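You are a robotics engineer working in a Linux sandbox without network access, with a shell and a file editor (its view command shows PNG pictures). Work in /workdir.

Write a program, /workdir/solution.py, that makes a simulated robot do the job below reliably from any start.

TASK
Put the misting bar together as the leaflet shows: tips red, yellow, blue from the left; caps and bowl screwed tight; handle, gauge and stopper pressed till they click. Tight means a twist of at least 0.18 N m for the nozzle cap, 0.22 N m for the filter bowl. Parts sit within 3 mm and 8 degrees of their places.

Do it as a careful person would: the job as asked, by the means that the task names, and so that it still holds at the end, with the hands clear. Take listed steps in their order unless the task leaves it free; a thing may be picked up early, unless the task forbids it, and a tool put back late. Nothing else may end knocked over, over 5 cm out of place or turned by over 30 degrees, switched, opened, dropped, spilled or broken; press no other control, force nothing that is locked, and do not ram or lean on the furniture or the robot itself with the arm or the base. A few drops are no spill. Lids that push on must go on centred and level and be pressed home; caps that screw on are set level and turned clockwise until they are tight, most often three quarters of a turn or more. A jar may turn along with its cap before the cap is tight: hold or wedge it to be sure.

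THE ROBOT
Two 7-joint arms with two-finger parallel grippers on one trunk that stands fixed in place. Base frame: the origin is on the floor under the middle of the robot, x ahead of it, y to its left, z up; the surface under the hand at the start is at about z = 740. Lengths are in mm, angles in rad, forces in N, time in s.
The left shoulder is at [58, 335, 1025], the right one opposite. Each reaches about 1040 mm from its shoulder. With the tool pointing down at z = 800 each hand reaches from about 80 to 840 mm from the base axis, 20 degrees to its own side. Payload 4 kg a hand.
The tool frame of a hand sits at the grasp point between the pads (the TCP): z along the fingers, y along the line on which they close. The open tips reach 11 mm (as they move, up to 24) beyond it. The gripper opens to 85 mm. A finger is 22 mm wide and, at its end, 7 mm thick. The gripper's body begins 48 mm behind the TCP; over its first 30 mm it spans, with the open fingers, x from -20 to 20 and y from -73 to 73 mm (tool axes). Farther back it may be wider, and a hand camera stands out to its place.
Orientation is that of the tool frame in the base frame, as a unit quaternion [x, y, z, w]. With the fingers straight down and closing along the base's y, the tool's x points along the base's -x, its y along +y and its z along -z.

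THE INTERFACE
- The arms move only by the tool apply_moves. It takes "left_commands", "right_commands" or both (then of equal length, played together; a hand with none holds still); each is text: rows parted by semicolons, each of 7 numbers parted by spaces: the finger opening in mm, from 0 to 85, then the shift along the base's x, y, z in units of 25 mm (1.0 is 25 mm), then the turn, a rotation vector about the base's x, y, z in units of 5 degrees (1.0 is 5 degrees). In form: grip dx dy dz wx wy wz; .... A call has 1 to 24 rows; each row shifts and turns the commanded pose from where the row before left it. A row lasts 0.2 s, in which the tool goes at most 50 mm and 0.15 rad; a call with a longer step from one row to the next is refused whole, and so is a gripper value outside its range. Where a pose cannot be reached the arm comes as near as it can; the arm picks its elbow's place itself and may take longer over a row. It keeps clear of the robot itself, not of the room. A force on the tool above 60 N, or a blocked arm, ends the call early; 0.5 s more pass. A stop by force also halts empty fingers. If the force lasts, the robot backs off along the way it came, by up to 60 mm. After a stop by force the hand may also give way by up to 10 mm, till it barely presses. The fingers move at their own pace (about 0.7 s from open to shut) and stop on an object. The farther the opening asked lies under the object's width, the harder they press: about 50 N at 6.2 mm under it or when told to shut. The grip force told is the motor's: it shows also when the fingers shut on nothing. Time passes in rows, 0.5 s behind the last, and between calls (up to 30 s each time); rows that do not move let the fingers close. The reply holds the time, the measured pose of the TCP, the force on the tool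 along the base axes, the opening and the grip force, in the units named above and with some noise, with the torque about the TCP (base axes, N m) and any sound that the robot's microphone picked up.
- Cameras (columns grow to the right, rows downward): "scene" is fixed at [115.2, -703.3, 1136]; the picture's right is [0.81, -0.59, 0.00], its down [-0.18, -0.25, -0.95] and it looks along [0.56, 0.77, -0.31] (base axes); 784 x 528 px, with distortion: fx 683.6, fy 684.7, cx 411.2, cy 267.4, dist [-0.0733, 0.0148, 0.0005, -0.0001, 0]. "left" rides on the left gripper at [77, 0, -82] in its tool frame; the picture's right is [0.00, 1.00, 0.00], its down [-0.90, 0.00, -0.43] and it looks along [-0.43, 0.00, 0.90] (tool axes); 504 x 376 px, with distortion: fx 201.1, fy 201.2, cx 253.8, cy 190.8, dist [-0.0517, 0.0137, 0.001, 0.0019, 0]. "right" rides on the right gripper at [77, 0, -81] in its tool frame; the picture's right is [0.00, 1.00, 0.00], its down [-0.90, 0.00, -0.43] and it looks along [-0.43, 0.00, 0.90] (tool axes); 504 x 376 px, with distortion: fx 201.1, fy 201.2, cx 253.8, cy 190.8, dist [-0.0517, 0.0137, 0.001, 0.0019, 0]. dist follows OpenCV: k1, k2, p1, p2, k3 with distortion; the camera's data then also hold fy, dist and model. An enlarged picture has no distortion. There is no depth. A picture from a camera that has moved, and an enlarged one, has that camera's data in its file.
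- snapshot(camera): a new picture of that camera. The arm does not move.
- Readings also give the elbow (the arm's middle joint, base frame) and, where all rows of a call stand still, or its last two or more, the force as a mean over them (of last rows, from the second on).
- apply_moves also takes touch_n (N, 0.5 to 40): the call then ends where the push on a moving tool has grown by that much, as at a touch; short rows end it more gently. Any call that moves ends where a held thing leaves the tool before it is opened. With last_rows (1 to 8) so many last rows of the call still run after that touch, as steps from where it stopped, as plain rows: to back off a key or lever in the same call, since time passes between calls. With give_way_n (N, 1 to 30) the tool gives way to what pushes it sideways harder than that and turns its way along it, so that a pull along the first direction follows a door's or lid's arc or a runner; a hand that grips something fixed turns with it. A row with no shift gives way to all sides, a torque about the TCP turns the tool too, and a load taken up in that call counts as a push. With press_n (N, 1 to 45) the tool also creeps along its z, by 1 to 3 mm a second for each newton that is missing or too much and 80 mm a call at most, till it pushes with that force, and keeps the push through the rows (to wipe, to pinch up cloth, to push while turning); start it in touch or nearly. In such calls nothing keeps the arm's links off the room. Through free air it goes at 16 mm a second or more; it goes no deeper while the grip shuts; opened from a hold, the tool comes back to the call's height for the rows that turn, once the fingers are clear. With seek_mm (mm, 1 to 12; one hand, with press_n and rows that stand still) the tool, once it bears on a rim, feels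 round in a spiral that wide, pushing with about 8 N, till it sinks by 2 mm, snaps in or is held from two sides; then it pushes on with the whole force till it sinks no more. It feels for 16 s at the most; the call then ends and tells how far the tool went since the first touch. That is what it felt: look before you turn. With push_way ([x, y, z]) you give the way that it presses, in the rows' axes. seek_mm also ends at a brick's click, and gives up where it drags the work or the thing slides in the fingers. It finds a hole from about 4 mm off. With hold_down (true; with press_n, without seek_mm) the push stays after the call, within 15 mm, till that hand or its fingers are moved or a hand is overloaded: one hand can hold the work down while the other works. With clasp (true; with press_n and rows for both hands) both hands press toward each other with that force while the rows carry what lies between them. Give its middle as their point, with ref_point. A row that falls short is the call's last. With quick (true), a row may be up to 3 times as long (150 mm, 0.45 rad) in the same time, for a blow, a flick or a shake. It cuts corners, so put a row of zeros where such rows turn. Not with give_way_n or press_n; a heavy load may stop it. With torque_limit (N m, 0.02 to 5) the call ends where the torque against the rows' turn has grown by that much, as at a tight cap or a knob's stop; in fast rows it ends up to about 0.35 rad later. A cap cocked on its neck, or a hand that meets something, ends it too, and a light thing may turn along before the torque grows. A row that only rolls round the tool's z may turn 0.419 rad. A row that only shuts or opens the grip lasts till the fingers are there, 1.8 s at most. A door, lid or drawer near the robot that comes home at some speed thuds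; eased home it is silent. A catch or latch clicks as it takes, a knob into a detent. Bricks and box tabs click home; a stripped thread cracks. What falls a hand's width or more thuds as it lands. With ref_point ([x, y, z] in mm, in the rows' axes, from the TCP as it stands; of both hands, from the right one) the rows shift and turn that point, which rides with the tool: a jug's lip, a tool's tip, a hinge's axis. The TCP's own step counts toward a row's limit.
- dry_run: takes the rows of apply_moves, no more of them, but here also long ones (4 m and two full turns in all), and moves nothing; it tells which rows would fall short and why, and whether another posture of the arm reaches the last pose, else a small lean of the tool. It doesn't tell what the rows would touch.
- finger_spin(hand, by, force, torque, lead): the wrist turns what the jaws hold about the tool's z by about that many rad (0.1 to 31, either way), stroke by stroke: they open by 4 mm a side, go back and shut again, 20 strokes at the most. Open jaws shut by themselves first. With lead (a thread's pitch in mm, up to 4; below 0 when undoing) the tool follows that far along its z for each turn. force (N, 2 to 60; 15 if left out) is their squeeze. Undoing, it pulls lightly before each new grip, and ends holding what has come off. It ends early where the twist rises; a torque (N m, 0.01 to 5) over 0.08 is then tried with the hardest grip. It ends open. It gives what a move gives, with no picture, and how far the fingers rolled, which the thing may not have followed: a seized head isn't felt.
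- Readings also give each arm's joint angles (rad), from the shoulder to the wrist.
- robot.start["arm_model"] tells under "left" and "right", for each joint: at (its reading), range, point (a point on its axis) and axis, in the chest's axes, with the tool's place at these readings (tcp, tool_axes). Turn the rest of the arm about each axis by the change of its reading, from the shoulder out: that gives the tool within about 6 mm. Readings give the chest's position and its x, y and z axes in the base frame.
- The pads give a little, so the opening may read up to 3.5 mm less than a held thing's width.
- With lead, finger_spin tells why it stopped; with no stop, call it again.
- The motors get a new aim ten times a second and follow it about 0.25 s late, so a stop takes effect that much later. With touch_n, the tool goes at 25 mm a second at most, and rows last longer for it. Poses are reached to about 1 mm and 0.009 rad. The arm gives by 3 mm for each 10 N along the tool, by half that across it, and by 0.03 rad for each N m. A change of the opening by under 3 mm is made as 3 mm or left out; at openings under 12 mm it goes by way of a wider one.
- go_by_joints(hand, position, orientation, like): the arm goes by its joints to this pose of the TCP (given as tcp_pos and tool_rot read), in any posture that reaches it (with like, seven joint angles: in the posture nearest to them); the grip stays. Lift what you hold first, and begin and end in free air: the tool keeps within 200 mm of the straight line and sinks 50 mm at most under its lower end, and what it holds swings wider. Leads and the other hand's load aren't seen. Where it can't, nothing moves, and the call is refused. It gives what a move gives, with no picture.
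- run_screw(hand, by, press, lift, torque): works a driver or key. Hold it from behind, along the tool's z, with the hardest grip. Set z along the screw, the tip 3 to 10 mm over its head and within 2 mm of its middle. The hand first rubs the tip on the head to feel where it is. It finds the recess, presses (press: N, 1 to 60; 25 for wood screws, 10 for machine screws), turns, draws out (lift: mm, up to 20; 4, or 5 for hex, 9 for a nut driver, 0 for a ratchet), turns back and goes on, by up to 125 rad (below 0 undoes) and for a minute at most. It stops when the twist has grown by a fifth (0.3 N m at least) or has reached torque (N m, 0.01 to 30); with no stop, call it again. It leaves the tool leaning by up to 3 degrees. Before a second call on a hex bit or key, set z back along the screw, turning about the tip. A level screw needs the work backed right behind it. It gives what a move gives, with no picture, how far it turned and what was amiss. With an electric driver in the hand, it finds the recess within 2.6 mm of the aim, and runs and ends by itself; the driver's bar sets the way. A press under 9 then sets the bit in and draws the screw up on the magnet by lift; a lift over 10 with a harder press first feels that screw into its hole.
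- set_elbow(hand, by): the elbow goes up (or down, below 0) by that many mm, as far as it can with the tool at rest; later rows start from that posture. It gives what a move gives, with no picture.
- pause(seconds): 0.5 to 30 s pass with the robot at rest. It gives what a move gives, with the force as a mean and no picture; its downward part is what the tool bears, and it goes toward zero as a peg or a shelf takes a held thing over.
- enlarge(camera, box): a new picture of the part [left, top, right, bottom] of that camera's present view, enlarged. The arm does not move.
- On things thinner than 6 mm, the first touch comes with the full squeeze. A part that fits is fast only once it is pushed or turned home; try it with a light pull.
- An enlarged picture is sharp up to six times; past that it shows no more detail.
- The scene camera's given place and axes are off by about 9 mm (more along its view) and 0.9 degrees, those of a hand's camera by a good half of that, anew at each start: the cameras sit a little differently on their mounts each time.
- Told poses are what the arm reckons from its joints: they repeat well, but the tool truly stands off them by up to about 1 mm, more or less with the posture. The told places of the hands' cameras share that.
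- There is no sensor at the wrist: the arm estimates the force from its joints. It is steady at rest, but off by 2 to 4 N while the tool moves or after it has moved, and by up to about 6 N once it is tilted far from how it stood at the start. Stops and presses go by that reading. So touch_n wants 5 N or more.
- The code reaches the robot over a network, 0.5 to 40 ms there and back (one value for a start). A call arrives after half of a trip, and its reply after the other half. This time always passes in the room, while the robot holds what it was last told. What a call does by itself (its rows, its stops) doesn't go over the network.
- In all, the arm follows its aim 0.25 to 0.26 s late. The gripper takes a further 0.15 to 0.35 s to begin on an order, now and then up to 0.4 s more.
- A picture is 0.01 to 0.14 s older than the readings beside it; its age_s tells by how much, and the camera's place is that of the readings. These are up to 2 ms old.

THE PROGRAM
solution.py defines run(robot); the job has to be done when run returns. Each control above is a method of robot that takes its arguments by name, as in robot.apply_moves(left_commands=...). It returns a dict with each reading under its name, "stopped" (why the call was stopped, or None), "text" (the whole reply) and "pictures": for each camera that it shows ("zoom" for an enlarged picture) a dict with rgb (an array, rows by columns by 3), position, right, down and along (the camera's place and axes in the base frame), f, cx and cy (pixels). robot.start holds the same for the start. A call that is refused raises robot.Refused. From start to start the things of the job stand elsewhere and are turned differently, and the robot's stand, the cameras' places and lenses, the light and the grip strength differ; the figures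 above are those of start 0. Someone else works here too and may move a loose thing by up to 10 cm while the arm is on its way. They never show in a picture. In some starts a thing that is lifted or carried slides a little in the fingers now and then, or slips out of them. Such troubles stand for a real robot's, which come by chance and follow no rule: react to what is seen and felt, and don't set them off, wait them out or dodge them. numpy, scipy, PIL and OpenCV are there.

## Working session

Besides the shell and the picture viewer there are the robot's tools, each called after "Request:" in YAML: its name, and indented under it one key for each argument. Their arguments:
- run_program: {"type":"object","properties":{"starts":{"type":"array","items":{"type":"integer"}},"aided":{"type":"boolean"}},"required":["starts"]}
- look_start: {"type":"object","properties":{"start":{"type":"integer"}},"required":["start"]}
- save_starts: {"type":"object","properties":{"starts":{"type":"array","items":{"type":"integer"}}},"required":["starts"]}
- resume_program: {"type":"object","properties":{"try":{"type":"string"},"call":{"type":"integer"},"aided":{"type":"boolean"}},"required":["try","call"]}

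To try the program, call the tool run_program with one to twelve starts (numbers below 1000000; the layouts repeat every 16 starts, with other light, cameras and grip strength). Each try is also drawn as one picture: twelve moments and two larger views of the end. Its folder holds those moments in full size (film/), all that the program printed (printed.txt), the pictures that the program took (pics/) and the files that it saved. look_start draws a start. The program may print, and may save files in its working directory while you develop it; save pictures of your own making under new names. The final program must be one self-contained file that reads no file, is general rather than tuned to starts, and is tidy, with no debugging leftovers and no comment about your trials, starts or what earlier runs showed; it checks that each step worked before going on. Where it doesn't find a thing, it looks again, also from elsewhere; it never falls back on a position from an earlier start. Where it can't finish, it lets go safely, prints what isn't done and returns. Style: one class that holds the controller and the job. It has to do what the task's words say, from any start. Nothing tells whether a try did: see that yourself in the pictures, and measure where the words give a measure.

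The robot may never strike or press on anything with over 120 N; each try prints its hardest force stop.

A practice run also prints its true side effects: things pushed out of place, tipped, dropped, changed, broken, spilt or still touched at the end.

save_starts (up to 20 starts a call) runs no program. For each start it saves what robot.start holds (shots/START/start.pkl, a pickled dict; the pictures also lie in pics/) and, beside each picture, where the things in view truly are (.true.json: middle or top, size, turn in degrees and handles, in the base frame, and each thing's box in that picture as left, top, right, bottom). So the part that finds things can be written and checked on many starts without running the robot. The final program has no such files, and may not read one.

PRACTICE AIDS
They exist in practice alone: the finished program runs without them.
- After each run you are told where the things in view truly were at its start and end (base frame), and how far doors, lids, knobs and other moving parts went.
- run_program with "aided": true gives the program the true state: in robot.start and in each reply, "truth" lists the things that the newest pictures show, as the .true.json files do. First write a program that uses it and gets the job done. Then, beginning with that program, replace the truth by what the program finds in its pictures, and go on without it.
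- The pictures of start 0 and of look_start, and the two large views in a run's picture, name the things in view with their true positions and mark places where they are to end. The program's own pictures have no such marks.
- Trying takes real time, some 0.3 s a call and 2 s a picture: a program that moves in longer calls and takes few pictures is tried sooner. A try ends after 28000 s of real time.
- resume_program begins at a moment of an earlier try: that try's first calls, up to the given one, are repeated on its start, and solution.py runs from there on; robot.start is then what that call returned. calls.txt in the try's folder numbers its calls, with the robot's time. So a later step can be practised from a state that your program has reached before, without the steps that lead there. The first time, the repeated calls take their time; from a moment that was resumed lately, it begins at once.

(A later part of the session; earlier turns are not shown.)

```bash
cd /workdir && cat src/f_job.py
```

```text
# ---------------------------------------------------------------- the job

ATTEMPTS = 20
STROKE = 240.0
# Place, yaw and forward tilt of the left hand as it surveys the table; the right hand mirrors them.
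LOOKOUTS = [((440, 400, 1080), 25, 0), ((700, 280, 1060), 0, 15), ((470, 130, 1080), 0, 0)]
TILES = [[left, top, left + 200, top + 149] for top in (0, 105) for left in (0, 152, 304)]


class MistingBarJob:
    """Drives the robot, one hand at a time, and carries out the leaflet's steps.

    A step that doesn't go as planned raises RuntimeError; the part is then looked for and taken afresh.
    """

    def __init__(self, robot):
        self.robot, self.readings = robot, dict(robot.start)
        self.openings = dict.fromkeys(HANDS, 85.0)
        self.mounts = dict.fromkeys(HANDS, np.zeros(6))
        self.gains = {hand: white_balance(robot.start["pictures"][hand]["rgb"]) for hand in HANDS}
        self.load = None  # the part in the fingers, in the tool's frame
        self.surveys, self.clicked = 0, False
        self.bar, self.ground = None, np.full(MAP_SIZE, TABLE + 150, np.float32)
        self.loose, self.fitted, self.done = [], {}, set()
        self.lost_at = self.dropped_at = None
        self.tried = []  # the ways that were taken in the present step
        self.first_views = {}
        for self.hand in HANDS:
            self.first_views[self.hand] = self.view(robot.start["pictures"][self.hand])

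    # ------------------------------------------------------------ readings and moves

    def call(self, name, **arguments):
        try:
            reply = getattr(self.robot, name)(**arguments)
        except self.robot.Refused as refusal:
            log('REFUSED', name, str(refusal)[:300])  #DBG
            raise RuntimeError(f"the robot refused {name}") from refusal
        self.readings.update(reply)
        self.clicked |= any(line.startswith("heard") and "snap" in line for line in reply["text"].splitlines())
        return reply

    def reading(self, name):
        return np.array(self.readings[f"{self.hand}_{name}"], float)

    def tool(self):
        return pose(Rotation.from_quat(self.reading("tool_rot")).as_matrix(), self.reading("tcp_pos"))

    def roll(self):
        return np.degrees(self.reading("joint angles")[6]) + 180

    def wrist_flipped(self):
        """Whether the wrist is bent the other way than when the camera was measured."""
        return self.reading("joint angles")[5] * self.first_views[self.hand].joints[5] < 0

    def rows(self, poses):
        rows = (row(self.openings[self.hand], a, b) for a, b in zip(poses, poses[1:]))
        return {f"{self.hand}_commands": ";".join(rows)}

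    def stand(self, rows, **options):
        self.call("apply_moves", **self.rows([self.tool()] * (rows + 1)), **options)

    def grip(self, opening):
        self.openings[self.hand] = opening
        self.stand(1)

    def holds(self, width):
        """Whether the fingers press on something of this width, or of any; inside the ring they feel nothing."""
        fits = -4.5 < self.reading("opening") - width < 2.5 if width else self.reading("opening") > 5
        return fits and self.reading("grip_force") > 5 or width == FROM_INSIDE.width

    def follow(self, path, stride=45.0, **options):
        """Moves the tool through the poses; tells whether a force stopped it on the way."""
        ahead = short_steps(self.tool(), path, stride)[1:]
        for _ in range(2 * len(ahead) + 1):
            poses = short_steps(self.tool(), ahead[:21], 49)[:24]
            stopped = self.call("apply_moves", **self.rows(poses + poses[-1:]), **options)["stopped"]
            if self.load and not self.holds(self.load.width):
                self.lost_at, self.dropped_at, self.load = self.tool().t, self.tool().t, None
                raise RuntimeError("the part slipped out of the fingers")
            if stopped and "left the tool" not in stopped:
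                return True
            if not stopped and apart(self.tool(), poses[-1]) > 16:
                log('short', self.tool(), poses[-1], self.readings['text'][:260].replace('\n', ' '))  #DBG
                raise RuntimeError("the arm fell short")
            gaps = [apart(self.tool() if stopped else poses[-1], stop) for stop in ahead[:21]]
            ahead = ahead[int(np.argmin(gaps or [0])) + (not stopped):]
            if not ahead:
                break
        return False

    def sink(self, goal, force, leeway, stride=4.0):
        """Lowers the tool to the goal or to a touch, and tells how far above the goal it ends.

        A touch that comes more than the leeway too early counts only if it comes again at the same height.
        """
        last = np.inf
        for _ in range(6):
            over = shifted(goal, (self.tool().t[2] - goal.t[2] - 2) * UP)
            self.follow([over, goal], stride, touch_n=force)
            gap = self.tool().t[2] - goal.t[2]
            log('sink', gap, self.reading('contact_force'))  #DBG
            if gap < leeway or abs(gap - last) < 1.3:
                break
            last = gap
            self.follow([shifted(goal, (gap + 5) * UP)])
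        return gap

    def heights(self, without=None):
        things = [thing for thing in self.loose + list(self.fitted.values()) if thing is not without]
        return stamp(self.ground.copy(), things)

    def path(self, start, goal, roll, load, heights, other_way=False):
        points = [BODY_POINTS[::3], finger_points(50)[::15], finger_points(0)[::30]]
        points += [placed(load, load.shape.few[:80])] if load else []
        return route(self.hand, start, goal, roll, np.concatenate(points), heights, other_way)

    def in_reach(self, path):
        poses = [self.tool()]
        for stop in path:
            poses += [stop] if apart(stop, poses[-1]) > 0.2 else []
        try:
            return len(poses) == 1 or "every row is in reach" in self.call("dry_run", **self.rows(poses))["text"]
        except RuntimeError:
            return False

    def travel(self, goal, opening=None):
        """Takes the tool to a pose, over whatever stands in between."""
        heights = margins(self.heights())[-1]
        paths = (self.path(self.tool(), goal, self.roll(), self.load, heights, way) for way in (False, True))
        path = next(filter(self.in_reach, paths), None)
        if path is None:
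            raise RuntimeError("the arm can't get there")
        if opening is not None:
            self.openings[self.hand] = opening
        if self.follow(path):
            raise RuntimeError("the arm met something")

    def park(self, afresh=False):
        """Takes the hand out of the way; afresh also brings the arm back to its first posture."""
        parking = PARKING[self.hand]
        if apart(self.tool(), parking) > 20:
            with suppress(RuntimeError):
                self.travel(parking, 85)
        if apart(self.tool(), parking) > 20 or afresh:
            with suppress(RuntimeError):
                self.follow([raised(self.hand, self.tool(), 1000)])
            for shift in lattice([0, 50, 100], [0], [0, 40, 80]):
                with suppress(RuntimeError):
                    self.call("go_by_joints", hand=self.hand, position=(parking.t + shift).tolist(),
                              orientation=Rotation.from_matrix(parking.R).as_quat().tolist(),
                              like=self.first_views[self.hand].joints.tolist())
                    break

    def use(self, hand):
        if hand != self.hand:
            self.park()
            self.hand = hand

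    def can_go(self, way, part, heights):
        """Whether the arm reaches all along a way."""
        over = hover(way.take, part) if part else way.take
        path = self.path(self.tool(), over, self.roll(), None, heights) + [way.take]
        if way.put:
            load = Record(shape=part.shape, **vars(compose(inverse(way.take), part)))
            path += self.path(way.take, hover(way.put, entry=way.target.entry), posture(self.hand, way.take)[2],
                              load, heights) + [way.put]
        return self.in_reach(path)

    def choose(self, ways, part=None):
        """The cheapest way that the arm can go, if possible an untried one, with its hand in use; or None."""
        def cost(way):
            return way.cost + 1.5 * sum(alike(way, other) for other in self.tried if part)

        heights, ways = margins(self.heights())[-1], sorted(ways, key=cost)
        preferred = sorted(ways, key=lambda way: cost(way) + 0.6 * (way.hand != self.hand))
        for hand in dict.fromkeys(way.hand for way in preferred):
            self.use(hand)
            for afresh, patience in [(False, 2)] * (not self.wrist_flipped()) + [(True, 16)]:
                if afresh:
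                    self.park(afresh)
                left = [way for way in ways if way.hand == hand]
                while left and patience:
                    way = left[0]
                    if self.can_go(way, part, heights):
                        log('way', way.hand, way.cost, 'failed', afresh, patience, way.take, way.put)  #DBG
                        self.tried.append(Record(take=way.take, put=way.put))
                        return way
                    log('dry', way.hand, way.cost, way.take, way.put, self.readings['text'][:300])  #DBG
                    left, patience = [other for other in left if not alike(way, other)], patience - 1
        return None

    def go_to_one(self, ways, part=None, opening=85):
        """Goes to the cheapest of these poses that is in reach, or hovers there over a part."""
        way = self.choose(ways, part)
        if way is None:
            raise RuntimeError("no hand reaches the place")
        self.travel(hover(way.take, part) if part else way.take, opening)
        return way

    # ------------------------------------------------------------ looking

    def view(self, picture):
        view = read_picture(picture, self.gains[self.hand])
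        view.hand, view.tool, view.joints = self.hand, self.tool(), self.reading("joint angles")
        view.blockers = np.concatenate([finger_boxes(self.reading("opening")), BODY_BOXES[:1]]) + [-2, 2]
        remount(view, self.mounts[self.hand])
        return view

    def enlarged(self, box):
        return self.view(self.call("enlarge", camera=self.hand, box=[int(side) for side in box])["pictures"]["zoom"])

    def look(self, point, size):
        """An enlarged view around a point that shows about size mm from top to bottom."""
        first, tool = self.first_views[self.hand], self.tool()
        point = placed(first.tool, (point - tool.t) @ tool.R)
        frame = np.array(first.soft.shape[1::-1])
        half = np.clip(size * pixels_per_mm(first, point) / frame[1], 0.17, 1) * frame / 2
        centre = np.clip(project(first, point), half, frame - half)
        return self.enlarged(np.r_[centre - half, centre + half])

    def look_round(self, point, distance, take_views, *maybe_there):
        """Views of a point from two sides, with the arm also keeping clear of things that may be there."""
        views, known = [], self.loose
        self.loose = known + list(maybe_there)
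        try:
            for _ in range(2):
                self.go_to_one(vantages(point, distance, margins(self.heights()), views[-1:]))
                views += take_views()
        finally:
            self.loose = known
        return views

    def tiles(self):
        return [self.enlarged(box) for box in TILES]

    def survey(self):
        """Looks over the whole table, each time from other places, and finds the bar, the trays and the parts."""
        shift = np.array([[0, 0, 0], [-40, 70, -40], [40, -50, -30]])[self.surveys % 3]
        self.surveys += 1
        overviews, tiles = [], []
        for hand in sorted(HANDS, key=lambda hand: hand != self.hand):
            self.use(hand)
            for place, yaw, tilt in LOOKOUTS:
                R = tilted(-tilt) @ yawed(yaw * SIDES[hand]) @ DOWN
                self.travel(pose(R, (place + shift) * [1, SIDES[hand], 1]), 85)
                overviews.append(self.view(self.call("snapshot", camera=hand)["pictures"][hand]))
                tiles += self.tiles()
        if self.bar is None:
            self.locate_bar(tiles, overviews)
        bare = height_map(self.bar, [])
        found = [find_behind(overviews, overviews + tiles, self.bar, name, bare) for name in SURROUNDINGS]
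        log('surroundings', found)  #DBG
        self.ground, self.loose = height_map(self.bar, [thing for thing in found if thing]), []
        self.loose = find_parts(tiles, list(self.fitted.values()), self.heights())
        log('parts', self.loose)  #DBG

    def locate_bar(self, tiles, overviews):
        """Finds the bar, and from views of its ports all round also how the cameras truly sit on the hands."""
        bar, close_views = find_bar(tiles), []

        def adjust(bar, names, reach):
            marks = port_marks(tiles + close_views, bar, names, reach) if bar else []
            if len(marks) < 6:
                raise RuntimeError("the bar isn't to be seen")
            bar, self.mounts = calibrate(marks, bar)
            log('calibrated', len(marks), bar, self.mounts)  #DBG
            for view in tiles + overviews + close_views + list(self.first_views.values()):
                remount(view, self.mounts[view.hand])
            return bar

        bar = adjust(bar, ("drain", "gauge", "filter"), 16)
        for hand in sorted(HANDS, key=lambda hand: hand != self.hand):
            self.use(hand)
            ports = sorted((station(bar, name).t + PORT_HEIGHT * UP for name in ("nozzle 3", "nozzle 1", "valve")),
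                           key=lambda point: -SIDES[hand] * point[1])
            for yaw, distance in ((50, 290), (140, 230), (230, 250)):
                with suppress(RuntimeError):
                    self.travel(vantage(ports[0], yawed(yaw * SIDES[hand]) @ DOWN, distance))
                    close_views += [self.look(point, 190) for point in ports[:2]]
        self.bar = adjust(adjust(bar, STATIONS, 4.5), STATIONS, 2)

    def look_for_lost(self, point):
        """Looks round a point for the parts that are missing."""
        self.lost_at = None
        with suppress(RuntimeError):
            views = self.look_round(np.r_[point[:2], TABLE + 15], 300, self.tiles)
            found = find_parts(views, self.loose + list(self.fitted.values()), self.heights())
            log('found nearby', found)  #DBG
            self.loose += found

    def parts_for(self, seat):
        """The loose parts that fit a seat; a lost one is looked for where it was, then everywhere, then on the seat."""
        if self.lost_at is not None:
            self.look_for_lost(self.lost_at)
        if not any(part.name == seat.name for part in self.loose):
            self.survey()
        parts = [part for part in self.loose if part.name == seat.name]
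        if not parts:
            self.lost_at = seat.t
            raise RuntimeError("it isn't to be seen")
< truncated lines 302-380 >
... ways[k] = sorted(ways[k] + detours(parts[k], aim_at(seat), maps[k]), key=lambda way: way.cost)
                way = self.choose([way for way in ways[k] if way.cost < limit], parts[k])
                if way:
                    return parts[k], way
        return parts[0], None

    def plan_for_ring(self, ring, seat):
        """The way to take the ring from inside to its seat, or else by its wall to where it can be taken so."""
        maps = margins(self.heights(ring))
        ways = transfers(ring, [aim_at(seat)], maps) if is_level(ring) and not ring.leaning else []
        return (self.choose(ways, ring)
                or self.choose(transfers(ring, ring_stops(ring, seat, maps), maps, ring_pinches()), ring))

    def make_room(self, part):
        """Frees a part that is hemmed in: lifts it out with a rough hold, moves a neighbour aside or rakes it out."""
        def distance(other):
            return np.linalg.norm(middle(other) - middle(part))

        maps = margins(self.heights(part))
        way = self.choose(rough_holds(part, maps), part)
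        if way:
            log('ROUGH')  #DBG
            self.take(part, way)
            self.carry_clear(way)
            return self.free_the_hand()
        for other in sorted(self.loose, key=distance):
            if 0 < distance(other) < 70 and other.name not in ("green tip", "ring"):
                ways = transfers(other, lay_bys(other.name, self.heights()), margins(self.heights(other)))
                way = self.choose(ways, other)
                if way:
                    return self.move(other, way)
        return self.rake(part, maps)

    def rake(self, part, maps):
        """Sets the closed fingers behind a part, or on it, and draws it away from what it lies against."""
        try:
            way = self.go_to_one(rakes(part, maps), part, 0)
            log('RAKE', way.take.t - middle(part), way.stroke)  #DBG
            self.sink(way.take, 7, 4, 3)
            self.follow([shifted(self.tool(), way.stroke)], 3, touch_n=14)
            self.follow([hover(self.tool(), part)], 15)
        finally:
            self.lose(part)

    def take(self, part, way):
        grip = way.grip
        self.travel(hover(way.take, part), grip.near)
        part, way.take = self.confirm(part, way.take)
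        leeway = 3 + grip.beyond
        free = self.sink(shifted(way.take, -grip.beyond * UP), 8, leeway, 5) < leeway
        if free:
            self.grip(grip.tight)
        log('gripped', free, grip.width, self.reading('opening'), self.reading('grip_force'), self.tool().t - way.take.t)  #DBG
        if not (free and self.holds(grip.width)):
            self.let_go(grip, part)
            self.lose(part)
            raise RuntimeError("the fingers didn't get hold of it")
        self.replace(part)
        held = compose(inverse(way.take), part)
        held.t += (way.take.t - self.tool().t) @ way.take.R * [1, 0, 1]
        self.load = Record(name=part.name, shape=part.shape, width=grip.width, grip=grip, **vars(held))
        self.follow([shifted(self.tool(), 12 * UP)], 6)

    def let_go(self, grip, part=None):
        self.load = None
        self.grip(grip.loose)
        self.follow([hover(self.tool(), part)], 20)

    def put(self, way):
        """Sets the load in its target, aiming by sight and going down by touch."""
        target, beyond = way.target, 6.0
        leeway = np.clip(0.4 * target.entry, 3.5, 7)
        for _ in range(2):
            self.travel(hover(landing(way.put, self.load, target), entry=target.entry))
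            self.measure_load()
            shift = self.true_shift(target.base) if target.base else np.zeros(3)
            goal = landing(self.tool(), self.load, shifted(target, shift))
            if angle(goal.R[:, 2], way.put.R[:, 2]) > 17:
                raise RuntimeError("it has swung in the fingers")
            self.follow([shifted(goal, (target.entry + 14) * UP), shifted(goal, (target.entry + 7) * UP)], 20)
            gap = self.sink(shifted(goal, -beyond * UP), 6, beyond + leeway, 2.5) - beyond
            if gap > leeway and target.entry:
                self.stand(2, press_n=8, seek_mm=4, push_way=[0, 0, -1])
                log('seek', self.tool().t - goal.t, self.tool())  #DBG
                gap = self.tool().t[2] - goal.t[2]
            log('put', target.name, _, 'gap', gap)  #DBG
            if 1.3 - beyond < gap < leeway or not target.base:
                return
            self.follow([hover(self.tool())], 20)
        raise RuntimeError("it doesn't go in")

    def carry_clear(self, way):
        """Takes the load over the open table, or else back to where it came from, turned as it was taken."""
        for spot in (free_spot(self.heights()), way.take.t):
            with suppress(RuntimeError):
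                return self.travel(hover(pose(way.take.R, np.r_[spot[:2], way.take.t[2]])))

    def move(self, part, way):
        """Carries a part to the way's target."""
        self.take(part, way)
        try:
            self.put(way)
        except RuntimeError:
            if self.load:
                self.carry_clear(way)
            raise
        self.let_go(way.grip, way.target)
        if way.target.base is None:
            spot = middle(way.target)
            self.loose.append(resting(part.name, way.target.R, spot, self.ground[cells(spot)]))
            if round(angle(way.target.R[:, 2], UP)) not in KINDS[part.name].rests:
                self.lose(self.loose[-1])

    def raise_ring(self, ring, seat):
        """Tips the ring on its post, where it lies too snug to be taken by its wall."""
        way = self.go_to_one(ring_presses(ring, seat, margins(self.heights(ring))), ring, 55)
        seen, press = self.confirm(ring, way.take)
        self.grip(0)
        self.follow([shifted(press, 16 * UP), shifted(press, 11 * UP)], 20)
        self.sink(press, 7, 2, 1.2)
        self.follow([shifted(self.tool(), 3 * unit((press.t - seen.t) * [1, 1, 0]) + 15 * UP), hover(press)], 15)
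        self.grip(55)
        view, heights = self.look(middle(seen), 75), self.heights(seen)
        tipped = shifted(way.outcome, seen.t - ring.t)
        options = [fit_part(guess, [view], heights, spread([3, 3, 0.8], [4, 4, 0.1]), (4, 3, 2, 1.2, 1))
                   for guess in (sweep([tipped], [view], flat_shifts(4, 1), heights)[0], seen)]
        best = max(options, key=lambda option: option.score)
        best.leaning = True
        log('tipped', options)  #DBG
        self.replace(seen, best)

    def bring(self, seat):
        """Gets a part one step nearer to a seat; tells whether it may now be on it."""
        if self.lost_at is not None and np.linalg.norm((self.lost_at - seat.t)[:2]) < 45:
            self.lost_at = None
            return True
        parts = self.parts_for(seat)
        if seat.name == "ring" and is_on_post(parts[0]):
            self.raise_ring(parts[0], seat)
            return False
        part, way = (parts[0], self.plan_for_ring(parts[0], seat)) if seat.name == "ring" else self.plan(parts, seat)
        if way:
            self.move(part, way)
        else:
            self.make_room(part)
        return bool(way and way.target.base)

    def check(self, step):
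        """Sees that a fitted part sits in its place; if not, it counts as loose again."""
        seat = self.fitted[step]
        part = self.inspect(seat)
        if part and is_seated(part, seat):
            return
        del self.fitted[step]
        self.done.discard(step)
        if part:
            self.loose.append(part)
            raise RuntimeError(f"the {seat.name} sits askew")
        self.look_for_lost(seat.t)
        raise RuntimeError(f"the {seat.name} isn't in its place")

    def check_after_drop(self):
        """Sees that a falling part has knocked off none of those that sit loosely on the bar."""
        uppermost = {where: (name, where) for name, where in STEPS if (name, where) in self.done}
        for step in uppermost.values():
            if step[0] not in FASTENED and np.linalg.norm((self.fitted[step].t - self.dropped_at)[:2]) < 110:
                self.check(step)
        self.dropped_at = None

    def free_the_hand(self):
        """Sets down what the hand may still hold, and lifts it clear."""
        with suppress(RuntimeError):
            if self.load:
                self.sink(shifted(self.tool(), (TABLE - self.tool().t[2]) * UP), 7, 0, 6)
        with suppress(RuntimeError):
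            if self.load:
                self.lost_at = placed(self.tool(), middle(self.load))
                self.let_go(self.load.grip)
            elif self.reading("grip_force") > 5 and self.reading("opening") > 3:
                self.lost_at = self.tool().t
                self.grip(min(self.reading("opening") + OPEN_BY + 3, 85))
            self.follow([raised(self.hand, self.tool(), TABLE + 170)], 20)

    def twist_by(self, degrees, stride, rest=0, **options):
        """Turns the tool clockwise about the vertical; tells how far it got."""
        count, start = int(abs(degrees) / stride) + 1, self.tool()
        poses = [pose(R @ start.R, start.t) for R in yawed(np.linspace(0, -degrees, count + 1))]
        self.call("apply_moves", **self.rows(poses + poses[-1:] * rest), **options)
        return degrees / 2 + wrapped(heading(start.R[:, 0]) - heading(self.tool().R[:, 0]) - degrees / 2)

    def felt_twist(self, count):
        """The twist that the arm reads, as a mean over small turns."""
        twists = []
        for _ in range(count):
            self.twist_by(3, 4, rest=2)
            twists.append(self.reading("ft_torque")[2])
        log('twists', str(np.round(twists, 2).tolist()), self.reading('grip_force'))  #DBG
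        return np.mean(twists)

    def screw(self, seat):
        """Turns a part down its thread, stroke by stroke, until it resists with more than the twist asked for."""
        (needed, squeeze), width = THREADS[seat.name], KINDS[seat.name].grips[0][0]
        top = seat.t + seat.shape.bounds[2, 1] * UP
        grips = pose(yawed(BEARINGS) @ DOWN, np.tile(top + (tip_reach(width) - 18) * UP, (len(BEARINGS), 1)))
        way = self.go_to_one(visits(grips, width + 14, margins(self.heights(seat))), seat, width + 14)
        centre, turned, twist_felt = way.take.t + self.true_shift(seat), 0.0, 0.0
        while twist_felt < 1.15 * needed and turned < 2 * THREAD_TURN:
            self.twist_by(SIDES[self.hand] * (180 - self.roll()) - STROKE / 2 - 25, 22)
            sunk = THREAD_DEPTH * min(turned / THREAD_TURN, 1)
            self.follow([pose(yawed(swing_and_yaw(self.tool().R)[1]) @ DOWN, centre - sunk * UP)], 12)
            self.grip(squeeze)
            if not self.holds(width):
                raise RuntimeError("it isn't on its thread")
            wanted = np.clip(THREAD_TURN + 15 - turned, 45, STROKE)
            stroke = self.twist_by(wanted, 13, press_n=4, torque_limit=0.45)
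            turned += max(stroke, 30)
            log('stroke', wanted, stroke, turned, self.tool().t, self.reading('ft_torque'), self.roll())  #DBG
            if turned > THREAD_TURN or stroke < wanted - 10:
                self.twist_by(8, 2)
                twist_felt = self.felt_twist(6)
                self.grip(width + 14)
                twist_felt -= self.felt_twist(6)
                log('twist', twist_felt)  #DBG
            self.grip(width + 14)
        self.follow([hover(self.tool(), seat)], 20)
        if twist_felt < 1.15 * needed:
            raise RuntimeError("it doesn't get tight")
        seat.t = seat.base.t + (KINDS[seat.name].seat - THREAD_DEPTH) * UP

    def click(self, seat):
        """Presses on a part with the closed fingers, each time harder, until it has clicked."""
        top = seat.t + CLICKS[seat.name] * UP
        turns = seat.R @ yawed([0, 180] if seat.name == "handle" else BEARINGS) @ DOWN
        R = (turn(np.radians([0, -10, -20])[:, None] * seat.R[:, 1])[:, None] @ turns).reshape(-1, 3, 3)
        presses = pose(R, top - tip_reach(0) * R[:, :, 2])
        ways = visits(presses, 0, margins(self.heights(seat)), angle(R[:, :, 2], -UP) / 4)
        press = shifted(self.go_to_one(ways, seat, 0).take, self.true_shift(seat))
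        for force, deeper in ((30, 0), (45, 0), (45, 3)):
            if not self.clicked:
                self.follow([shifted(press, 20 * UP), shifted(press, 12 * UP)], 20)
                self.sink(shifted(press, -4 * UP), 7, 7, 2.5)
                self.stand(6, press_n=force, push_way=[0, 0, -1])
                log('pressed', force, self.clicked, self.tool().t - press.t, self.reading('contact_force'))  #DBG
                levels = np.r_[np.linspace(0, -deeper, 4), np.linspace(-deeper, force, 6)]
                self.call("apply_moves", **self.rows([shifted(press, level * UP) for level in levels]))
        self.follow([shifted(press, 15 * UP), hover(press, seat)], 15)
        if not self.clicked:
            raise RuntimeError("it doesn't click")
        self.grip(55)

    def advance(self, step):
        """Takes a step of the leaflet further, if all goes well to its end."""
        name, where = step
        if self.dropped_at is not None:
            self.check_after_drop()
        if step not in self.fitted:
            seat = seat_of(self.bar, name, where)
            if name.endswith("tip"):
                seat.base = self.fitted["strainer", where]
            if not self.bring(seat):
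                return
            self.fitted[step] = seat
        self.check(step)
        if name in FASTENED:
            (self.screw if name in THREADS else self.click)(self.fitted[step])
            self.check(step)
        self.done.add(step)

    def run(self):
        for self.hand in HANDS:
            with suppress(RuntimeError):
                self.park()
        while self.bar is None and self.surveys < 3:
            with suppress(RuntimeError, ValueError):
                self.survey()
        self.work()

    def work(self):
        attempts, last = dict.fromkeys(STEPS, ATTEMPTS * bool(self.bar)), None
        while True:
            firsts = {where: (name, where) for name, where in STEPS[::-1] if (name, where) not in self.done}
            step = next((step for step in STEPS if step in firsts.values() and attempts[step]), None)
            if step is None:
                break
            if step != last:
                last, self.tried, self.clicked = step, [], False
            attempts[step] -= 1
            try:
                self.advance(step)
            except (RuntimeError, ValueError) as mishap:
                print(f"{step[0]} for {step[1]}: {mishap}")
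                self.free_the_hand()
        with suppress(RuntimeError):
            self.park()
        left = [f"{name} at {where}" for name, where in STEPS if (name, where) not in self.done]
        print("Not done: " + ", ".join(left) if left else "The misting bar is complete.")


def run(robot):
    MistingBarJob(robot).run()
```

```bash
cd /workdir && sed -n 300,382p src/f_job.py; cat dev/wrap.py | head -120; cat sum.sh
```

```text
            self.lost_at = seat.t
            raise RuntimeError("it isn't to be seen")
        return parts

    def lose(self, part):
        self.lost_at = middle(part)
        self.replace(part)

    def replace(self, part, by=None):
        """Notes that a loose part lies otherwise than was thought, or that it is gone."""
        self.loose = [other for other in self.loose if other is not part] + [by] * (by is not None)

    def confirm(self, part, take):
        """Looks at the part under the hand; returns it and the tool's pose for it, as it truly lies."""
        seen = recognise(part, [self.look(middle(part), part.shape.span + 25)], self.heights(part))
        log('confirm', part, seen)  #DBG
        if seen.score < 0.42:
            self.lose(part)
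            raise RuntimeError("it isn't where it was")
        self.replace(part, seen)
        corrected = compose(seen, compose(inverse(part), take))
        if apart(corrected, take) > 18 or np.linalg.norm(middle(seen) - middle(part)) > 5:
            raise RuntimeError("it lies otherwise than it seemed")
        return seen, corrected

    def true_shift(self, base):
        """By how much a thing on the bar is off its reckoned place, as this hand sees it from here."""
        view = self.look(base.t + min(base.shape.bounds[2, 1], PORT_HEIGHT) * UP, np.ptp(base.shape.bounds[0]) + 30)
        view.slack = 0.1
        if self.load:
            points = placed(self.load, self.load.shape.few)
            view.blockers = np.concatenate([view.blockers, [np.c_[points.min(0) - 1, points.max(0) + 1]]])
        above = [part for part in self.fitted.values() if part.t[2] > base.t[2] and part.shape is not base.shape]
        heights = stamp(np.full(MAP_SIZE, TABLE, np.float32), above)
        seen = refine(base, [view], spread([1.5, 1.5, 0.2], 0.1), (3, 2, 1.4, 1, 0.8), heights)
        log('base', base.name, seen.t - base.t, seen.score, seen.evidence)  #DBG
        return (seen.t - base.t) * [1, 1, 0] * (seen.score > 0.4 and seen.evidence > 0.05)

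    def look_at_load(self):
        """A view of the part in the fingers, in the tool's frame."""
        tool = self.tool()
        view = self.look(placed(tool, middle(self.load)), self.load.shape.span + 20)
        view.eye, view.axes = (view.eye - tool.t) @ tool.R, tool.R.T @ view.axes
        view.tool, view.slack = pose(np.eye(3), np.zeros(3)), 0.1
        return view

    def measure_load(self):
        """Sees how the part sits in the fingers; if it seems to have slid, once more against another background."""
        start, views = self.tool(), [self.look_at_load()]
        seen = find_held(self.load, views)
        log('load', *[Record(**{**vars(p), **vars(compose(start, p))}) for p in (self.load, seen)], 'shift', middle(seen) - middle(self.load), 'turn', np.degrees(twist(seen.R @ self.load.R.T)))  #DBG
        if seen.score < 0.5 or apart(seen, self.load) > 11:
            self.follow([raised(self.hand, start, start.t[2] + 80)], 20)
            seen = find_held(self.load, views + [self.look_at_load()])
            log('again', *[Record(**{**vars(p), **vars(compose(self.tool(), p))}) for p in (seen,)], 'shift', middle(seen) - middle(self.load), 'turn', np.degrees(twist(seen.R @ self.load.R.T)))  #DBG
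            self.follow([start], 20)
        if seen.score > 0.5:
            self.load.R, self.load.t = seen.R, seen.t

    def inspect(self, seat):
        """The part on a seat, as seen from here or, if in doubt, from two other sides; None if it isn't there."""
        needed = 0.66 if seat.name == "yellow tip" else 0.5  # the bare strainer looks a little like that tip
        view, heights = self.look(middle(seat), seat.shape.span + 25), self.heights(seat)
        part = fit_part(seat, [view], heights, spread(1.5, [4, 4, 8]), (3.5, 2.5, 1.8, 1.2, 1, 1))
        log('seated', seat, part, part.evidence, is_seated(part, seat))  #DBG
        if part.score < needed or not is_seated(part, seat):
            views = self.look_round(middle(seat), 210, lambda: [self.look(middle(seat), seat.shape.span + 45)], seat)
            part = find_perched(seat, views, heights)
            log('perched', part, is_seated(part, seat))  #DBG
        return part if part.score > needed else None

    # ------------------------------------------------------------ handling the parts

    def plan(self, parts, seat):
        """The best of these parts to take and the way to move it: to the seat, or first to a better position."""
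        maps = [margins(self.heights(part)) for part in parts]
        ways = [transfers(part, [aim_at(seat)], room) for part, room in zip(parts, maps)]
        for limit in (6, np.inf):
            for k in sorted(range(len(parts)), key=lambda k: cheapest(ways[k])):
                if limit > 6:
                    ways[k] = sorted(ways[k] + detours(parts[k], aim_at(seat), maps[k]), key=lambda way: way.cost)
                way = self.choose([way for way in ways[k] if way.cost < limit], parts[k])
                if way:

# ======================= development wrapper
import os, sys, pickle, time, traceback
np.set_printoptions(precision=1, suppress=True, linewidth=200)
_J = Record(job=None, n=0, truth=[], file=None, metas=[], t0=time.time())
_TN = {'strainer': 'nozzle strainer', 'cap': 'nozzle cap', 'ring': 'sealing ring', 'cartridge': 'filter cartridge', 'bowl': 'filter bowl', 'handle': 'valve handle', 'stopper': 'drain stopper', 'gauge': 'pressure gauge'}
def _fmt(a):
    if isinstance(a, Record):
        if hasattr(a, 'shape') and hasattr(a, 'name'):
            c = middle(a); s = '<%s %s t%.0f h%.0f s%.2f' % (a.name, c, angle(a.R[:, 2], UP), heading(a.R[:, 0]), getattr(a, 'score', 0))
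            T = [t for t in _J.truth if t['name'] == _TN.get(a.name, a.name.replace(' tip', ' spray tip'))]
            if T and a.name in KINDS and a.shape.span == KINDS[a.name].shape.span:
                t = min(T, key=lambda t: np.linalg.norm(c - t['centre'])); s += ' |err%s t%d y%d' % (c - t['centre'], t['tilt'], t['yaw'])
            return s + '>'
        return '(%s sl%.0f@%.0f yaw%.0f)' % (a.t, angle(a.R[:, 2], -UP), heading(a.R[:, 2]), swing_and_yaw(a.R)[1]) if a.R[2, 2] < .99 else '(%s h%.2f)' % (a.t, heading(a.R[:, 0]))
    if isinstance(a, dict): return str({k: (v[:3], np.degrees(v[3:]).round(2).tolist()) for k, v in a.items()})
    if isinstance(a, list): return '[' + ('\n      ' if len(a) > 2 else ' ').join(map(_fmt, a)) + ']'
    if isinstance(a, float): return '%.2f' % a
    return str(a)
def log(*a):
    j = _J.job
    print('%d %.0fs %s' % (_J.n, j.readings['time'], getattr(j, 'hand', '?')[0]), *map(_fmt, a), file=_J.file)
class Dev(MistingBarJob):
    def call(self, name, **kw):
        _J.n += 1
        r = MistingBarJob.call(self, name, **kw)
        if r.get('truth') is not None and name in ('snapshot', 'enlarge'):
            names = {(t['name'], *t['centre']) for t in r['truth']}
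            _J.truth = (_J.truth if _J.keep else []) + r['truth']
        extra = [l for l in r['text'].split('\n') if l.startswith('heard') or 'out of reach' in l]
        if name != 'dry_run' and (r['stopped'] and 'as much as was asked' not in r['stopped'] or extra): log('  !', name, (r['stopped'] or '')[:90], str(extra)[:250], self.tool())
        return r
    def view(self, picture):
        v = MistingBarJob.view(self, picture); v.n = _J.n
        _J.metas.append(dict(n=_J.n, hand=v.hand, tool=v.tool, blockers=v.blockers, mount=self.mounts[v.hand], gains=self.gains[v.hand], truth=self.readings.get('truth'), joints=v.joints,
                             pic={k: x for k, x in picture.items() if k != 'rgb'}, load=self.load and (self.load.name, self.load.R, self.load.t)))
        return v
    def survey(self):
        _J.keep = True; _J.truth = []; log('SURVEY')
        try: MistingBarJob.survey(self)
        finally: _J.keep = False
    def snapshot_state(self, tag):
        light = lambda t: (t.name, t.R, t.t, getattr(t, 'leaning', False))
        st = dict(n=_J.n, hand=self.hand, openings=self.openings, mounts=self.mounts, gains=self.gains, surveys=self.surveys, bar=self.bar, ground=(self.ground * 20).astype(np.uint16),
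                  loose=[light(t) for t in self.loose], fitted={k: light(t) for k, t in self.fitted.items()}, done=self.done, lost_at=self.lost_at,
                  first={h: Record(**{k: x for k, x in vars(v).items() if k not in ('soft', 'tones')}) for h, v in self.first_views.items()})
        import gzip
        with gzip.open('state%04d.pkl.gz' % _J.n, 'wb', 1) as f: pickle.dump(st, f)
        pickle.dump(_J.metas, open('metas.pkl', 'wb'))
    def restore(self, robot, path):
        import gzip
        st = pickle.load(gzip.open(path)); self.robot, self.readings, self.load = robot, dict(robot.start), None
        def heavy(n, R, t, l):
            p = make(n, KINDS[n].shape, R, t); p.leaning = l; return p
        for k in ('hand', 'openings', 'mounts', 'gains', 'surveys', 'bar', 'done', 'lost_at'): setattr(self, k, st[k])
        self.ground = st['ground'].astype(np.float32) / 20; self.loose = [heavy(*t) for t in st['loose']]; self.fitted = {k: heavy(*t) for k, t in st['fitted'].items()}
        self.done, self.dropped_at, self.tried, self.clicked = set(self.done), None, [], False
        self.first_views = st['first']; _J.n = st['n']
        for v in self.first_views.values(): v.soft = np.zeros((376, 504, 3), np.uint16)
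    def advance(self, step):
        if ONLY and not set(step) & set(ONLY[_J.start % len(ONLY)]): return
        if step != getattr(_J, 'step', None):
            _J.step = step; self.snapshot_state(step); log('=== STEP', *step, 'real %.0f cpu %.0f' % (time.time() - _J.t0, time.process_time()))
        try: MistingBarJob.advance(self, step)
        except (RuntimeError, self.robot.Refused): raise
        except Exception:
            log('CRASH', traceback.format_exc()); raise RuntimeError('CRASH ' + traceback.format_exc()[-150:])
    def put(self, way):
        # practice only: rehearse the recovery by letting each part go once near its place
        seen = _J.__dict__.setdefault('let_fall', set())
        if SETUP == 'drops' and way.target.base is not None and _J.step not in seen:
            seen.add(_J.step); rng = np.random.default_rng(_J.start * 20 + STEPS.index(_J.step))
            goal = hover(landing(way.put, self.load, way.target), entry=way.target.entry)
            self.travel(shifted(goal, np.r_[rng.uniform(-45, 70), rng.uniform(-40, 40), 0]))
            log('LETFALL', self.tool()); self.grip(way.grip.loose)
            self.lost_at, self.dropped_at, self.load = self.tool().t, self.tool().t, None
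            raise RuntimeError('let fall')
        return MistingBarJob.put(self, way)
def lost(job, name, at, hand='left'):
    job.loose = [p for p in job.loose if p.name != name]; job.lost_at = np.array(at, float); job.hand = hand
    for h in HANDS: job.openings[h] = float(np.clip(job.readings[h + '_opening'], 0, 85))
_print = print
def print(*a, file=None, **k):
    _print(*a, file=_J.file, **k)
    if file is None: _J.said.append(' '.join(map(str, a)))
def run(robot):
    _J.file = open('log.txt', 'w', buffering=1); _J.keep = False; _J.said = []; _J.start = int(os.getcwd().split('start')[-1].split('_')[0])
    job = _J.job = Dev.__new__(Dev)
    try:
        if RESUME: job.restore(robot, RESUME); exec(SETUP, globals(), dict(job=job, self=job)); job.work()
        else: job.__init__(robot); job.run()
    except Exception:
        log('CRASH', traceback.format_exc()); _J.said.append(traceback.format_exc()[-400:])
    pickle.dump(_J.metas, open('metas.pkl', 'wb')); log('END real %.0f cpu %.0f' % (time.time() - _J.t0, time.process_time()))
    _print('%d mishaps; %s' % (len(_J.said) - 1, _J.said[-1][:400] if not ONLY else ''))
for r in runs/$1_*; do echo "== ${r#runs/}"; grep -E "^[a-z ]+ for [a-z 0-9]+: |ROUGH|RAKE|SURVEY" $r/log.txt | sed -E 's/^[0-9]+ [0-9]+s [lr] //; s/RAKE.*/RAKE/' | python3 -c "
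import sys,itertools
cur=None;out=[]
for l in sys.stdin:
    l=l.strip()
    if ': ' in l:
        s,m=l.split(': ',1)
        if s!=cur: cur=s; out.append([s,[]])
        if m!='let fall': out[-1][1].append(m[:46])
    elif out: out[-1][1].append(l)
for s,ms in out:
    if ms: print(' ',s,':',' | '.join(m+('*%d'%n if n>1 else '') for m,n in ((m,len(list(g))) for m,g in itertools.groupby(ms)))[:420])
"; done
```

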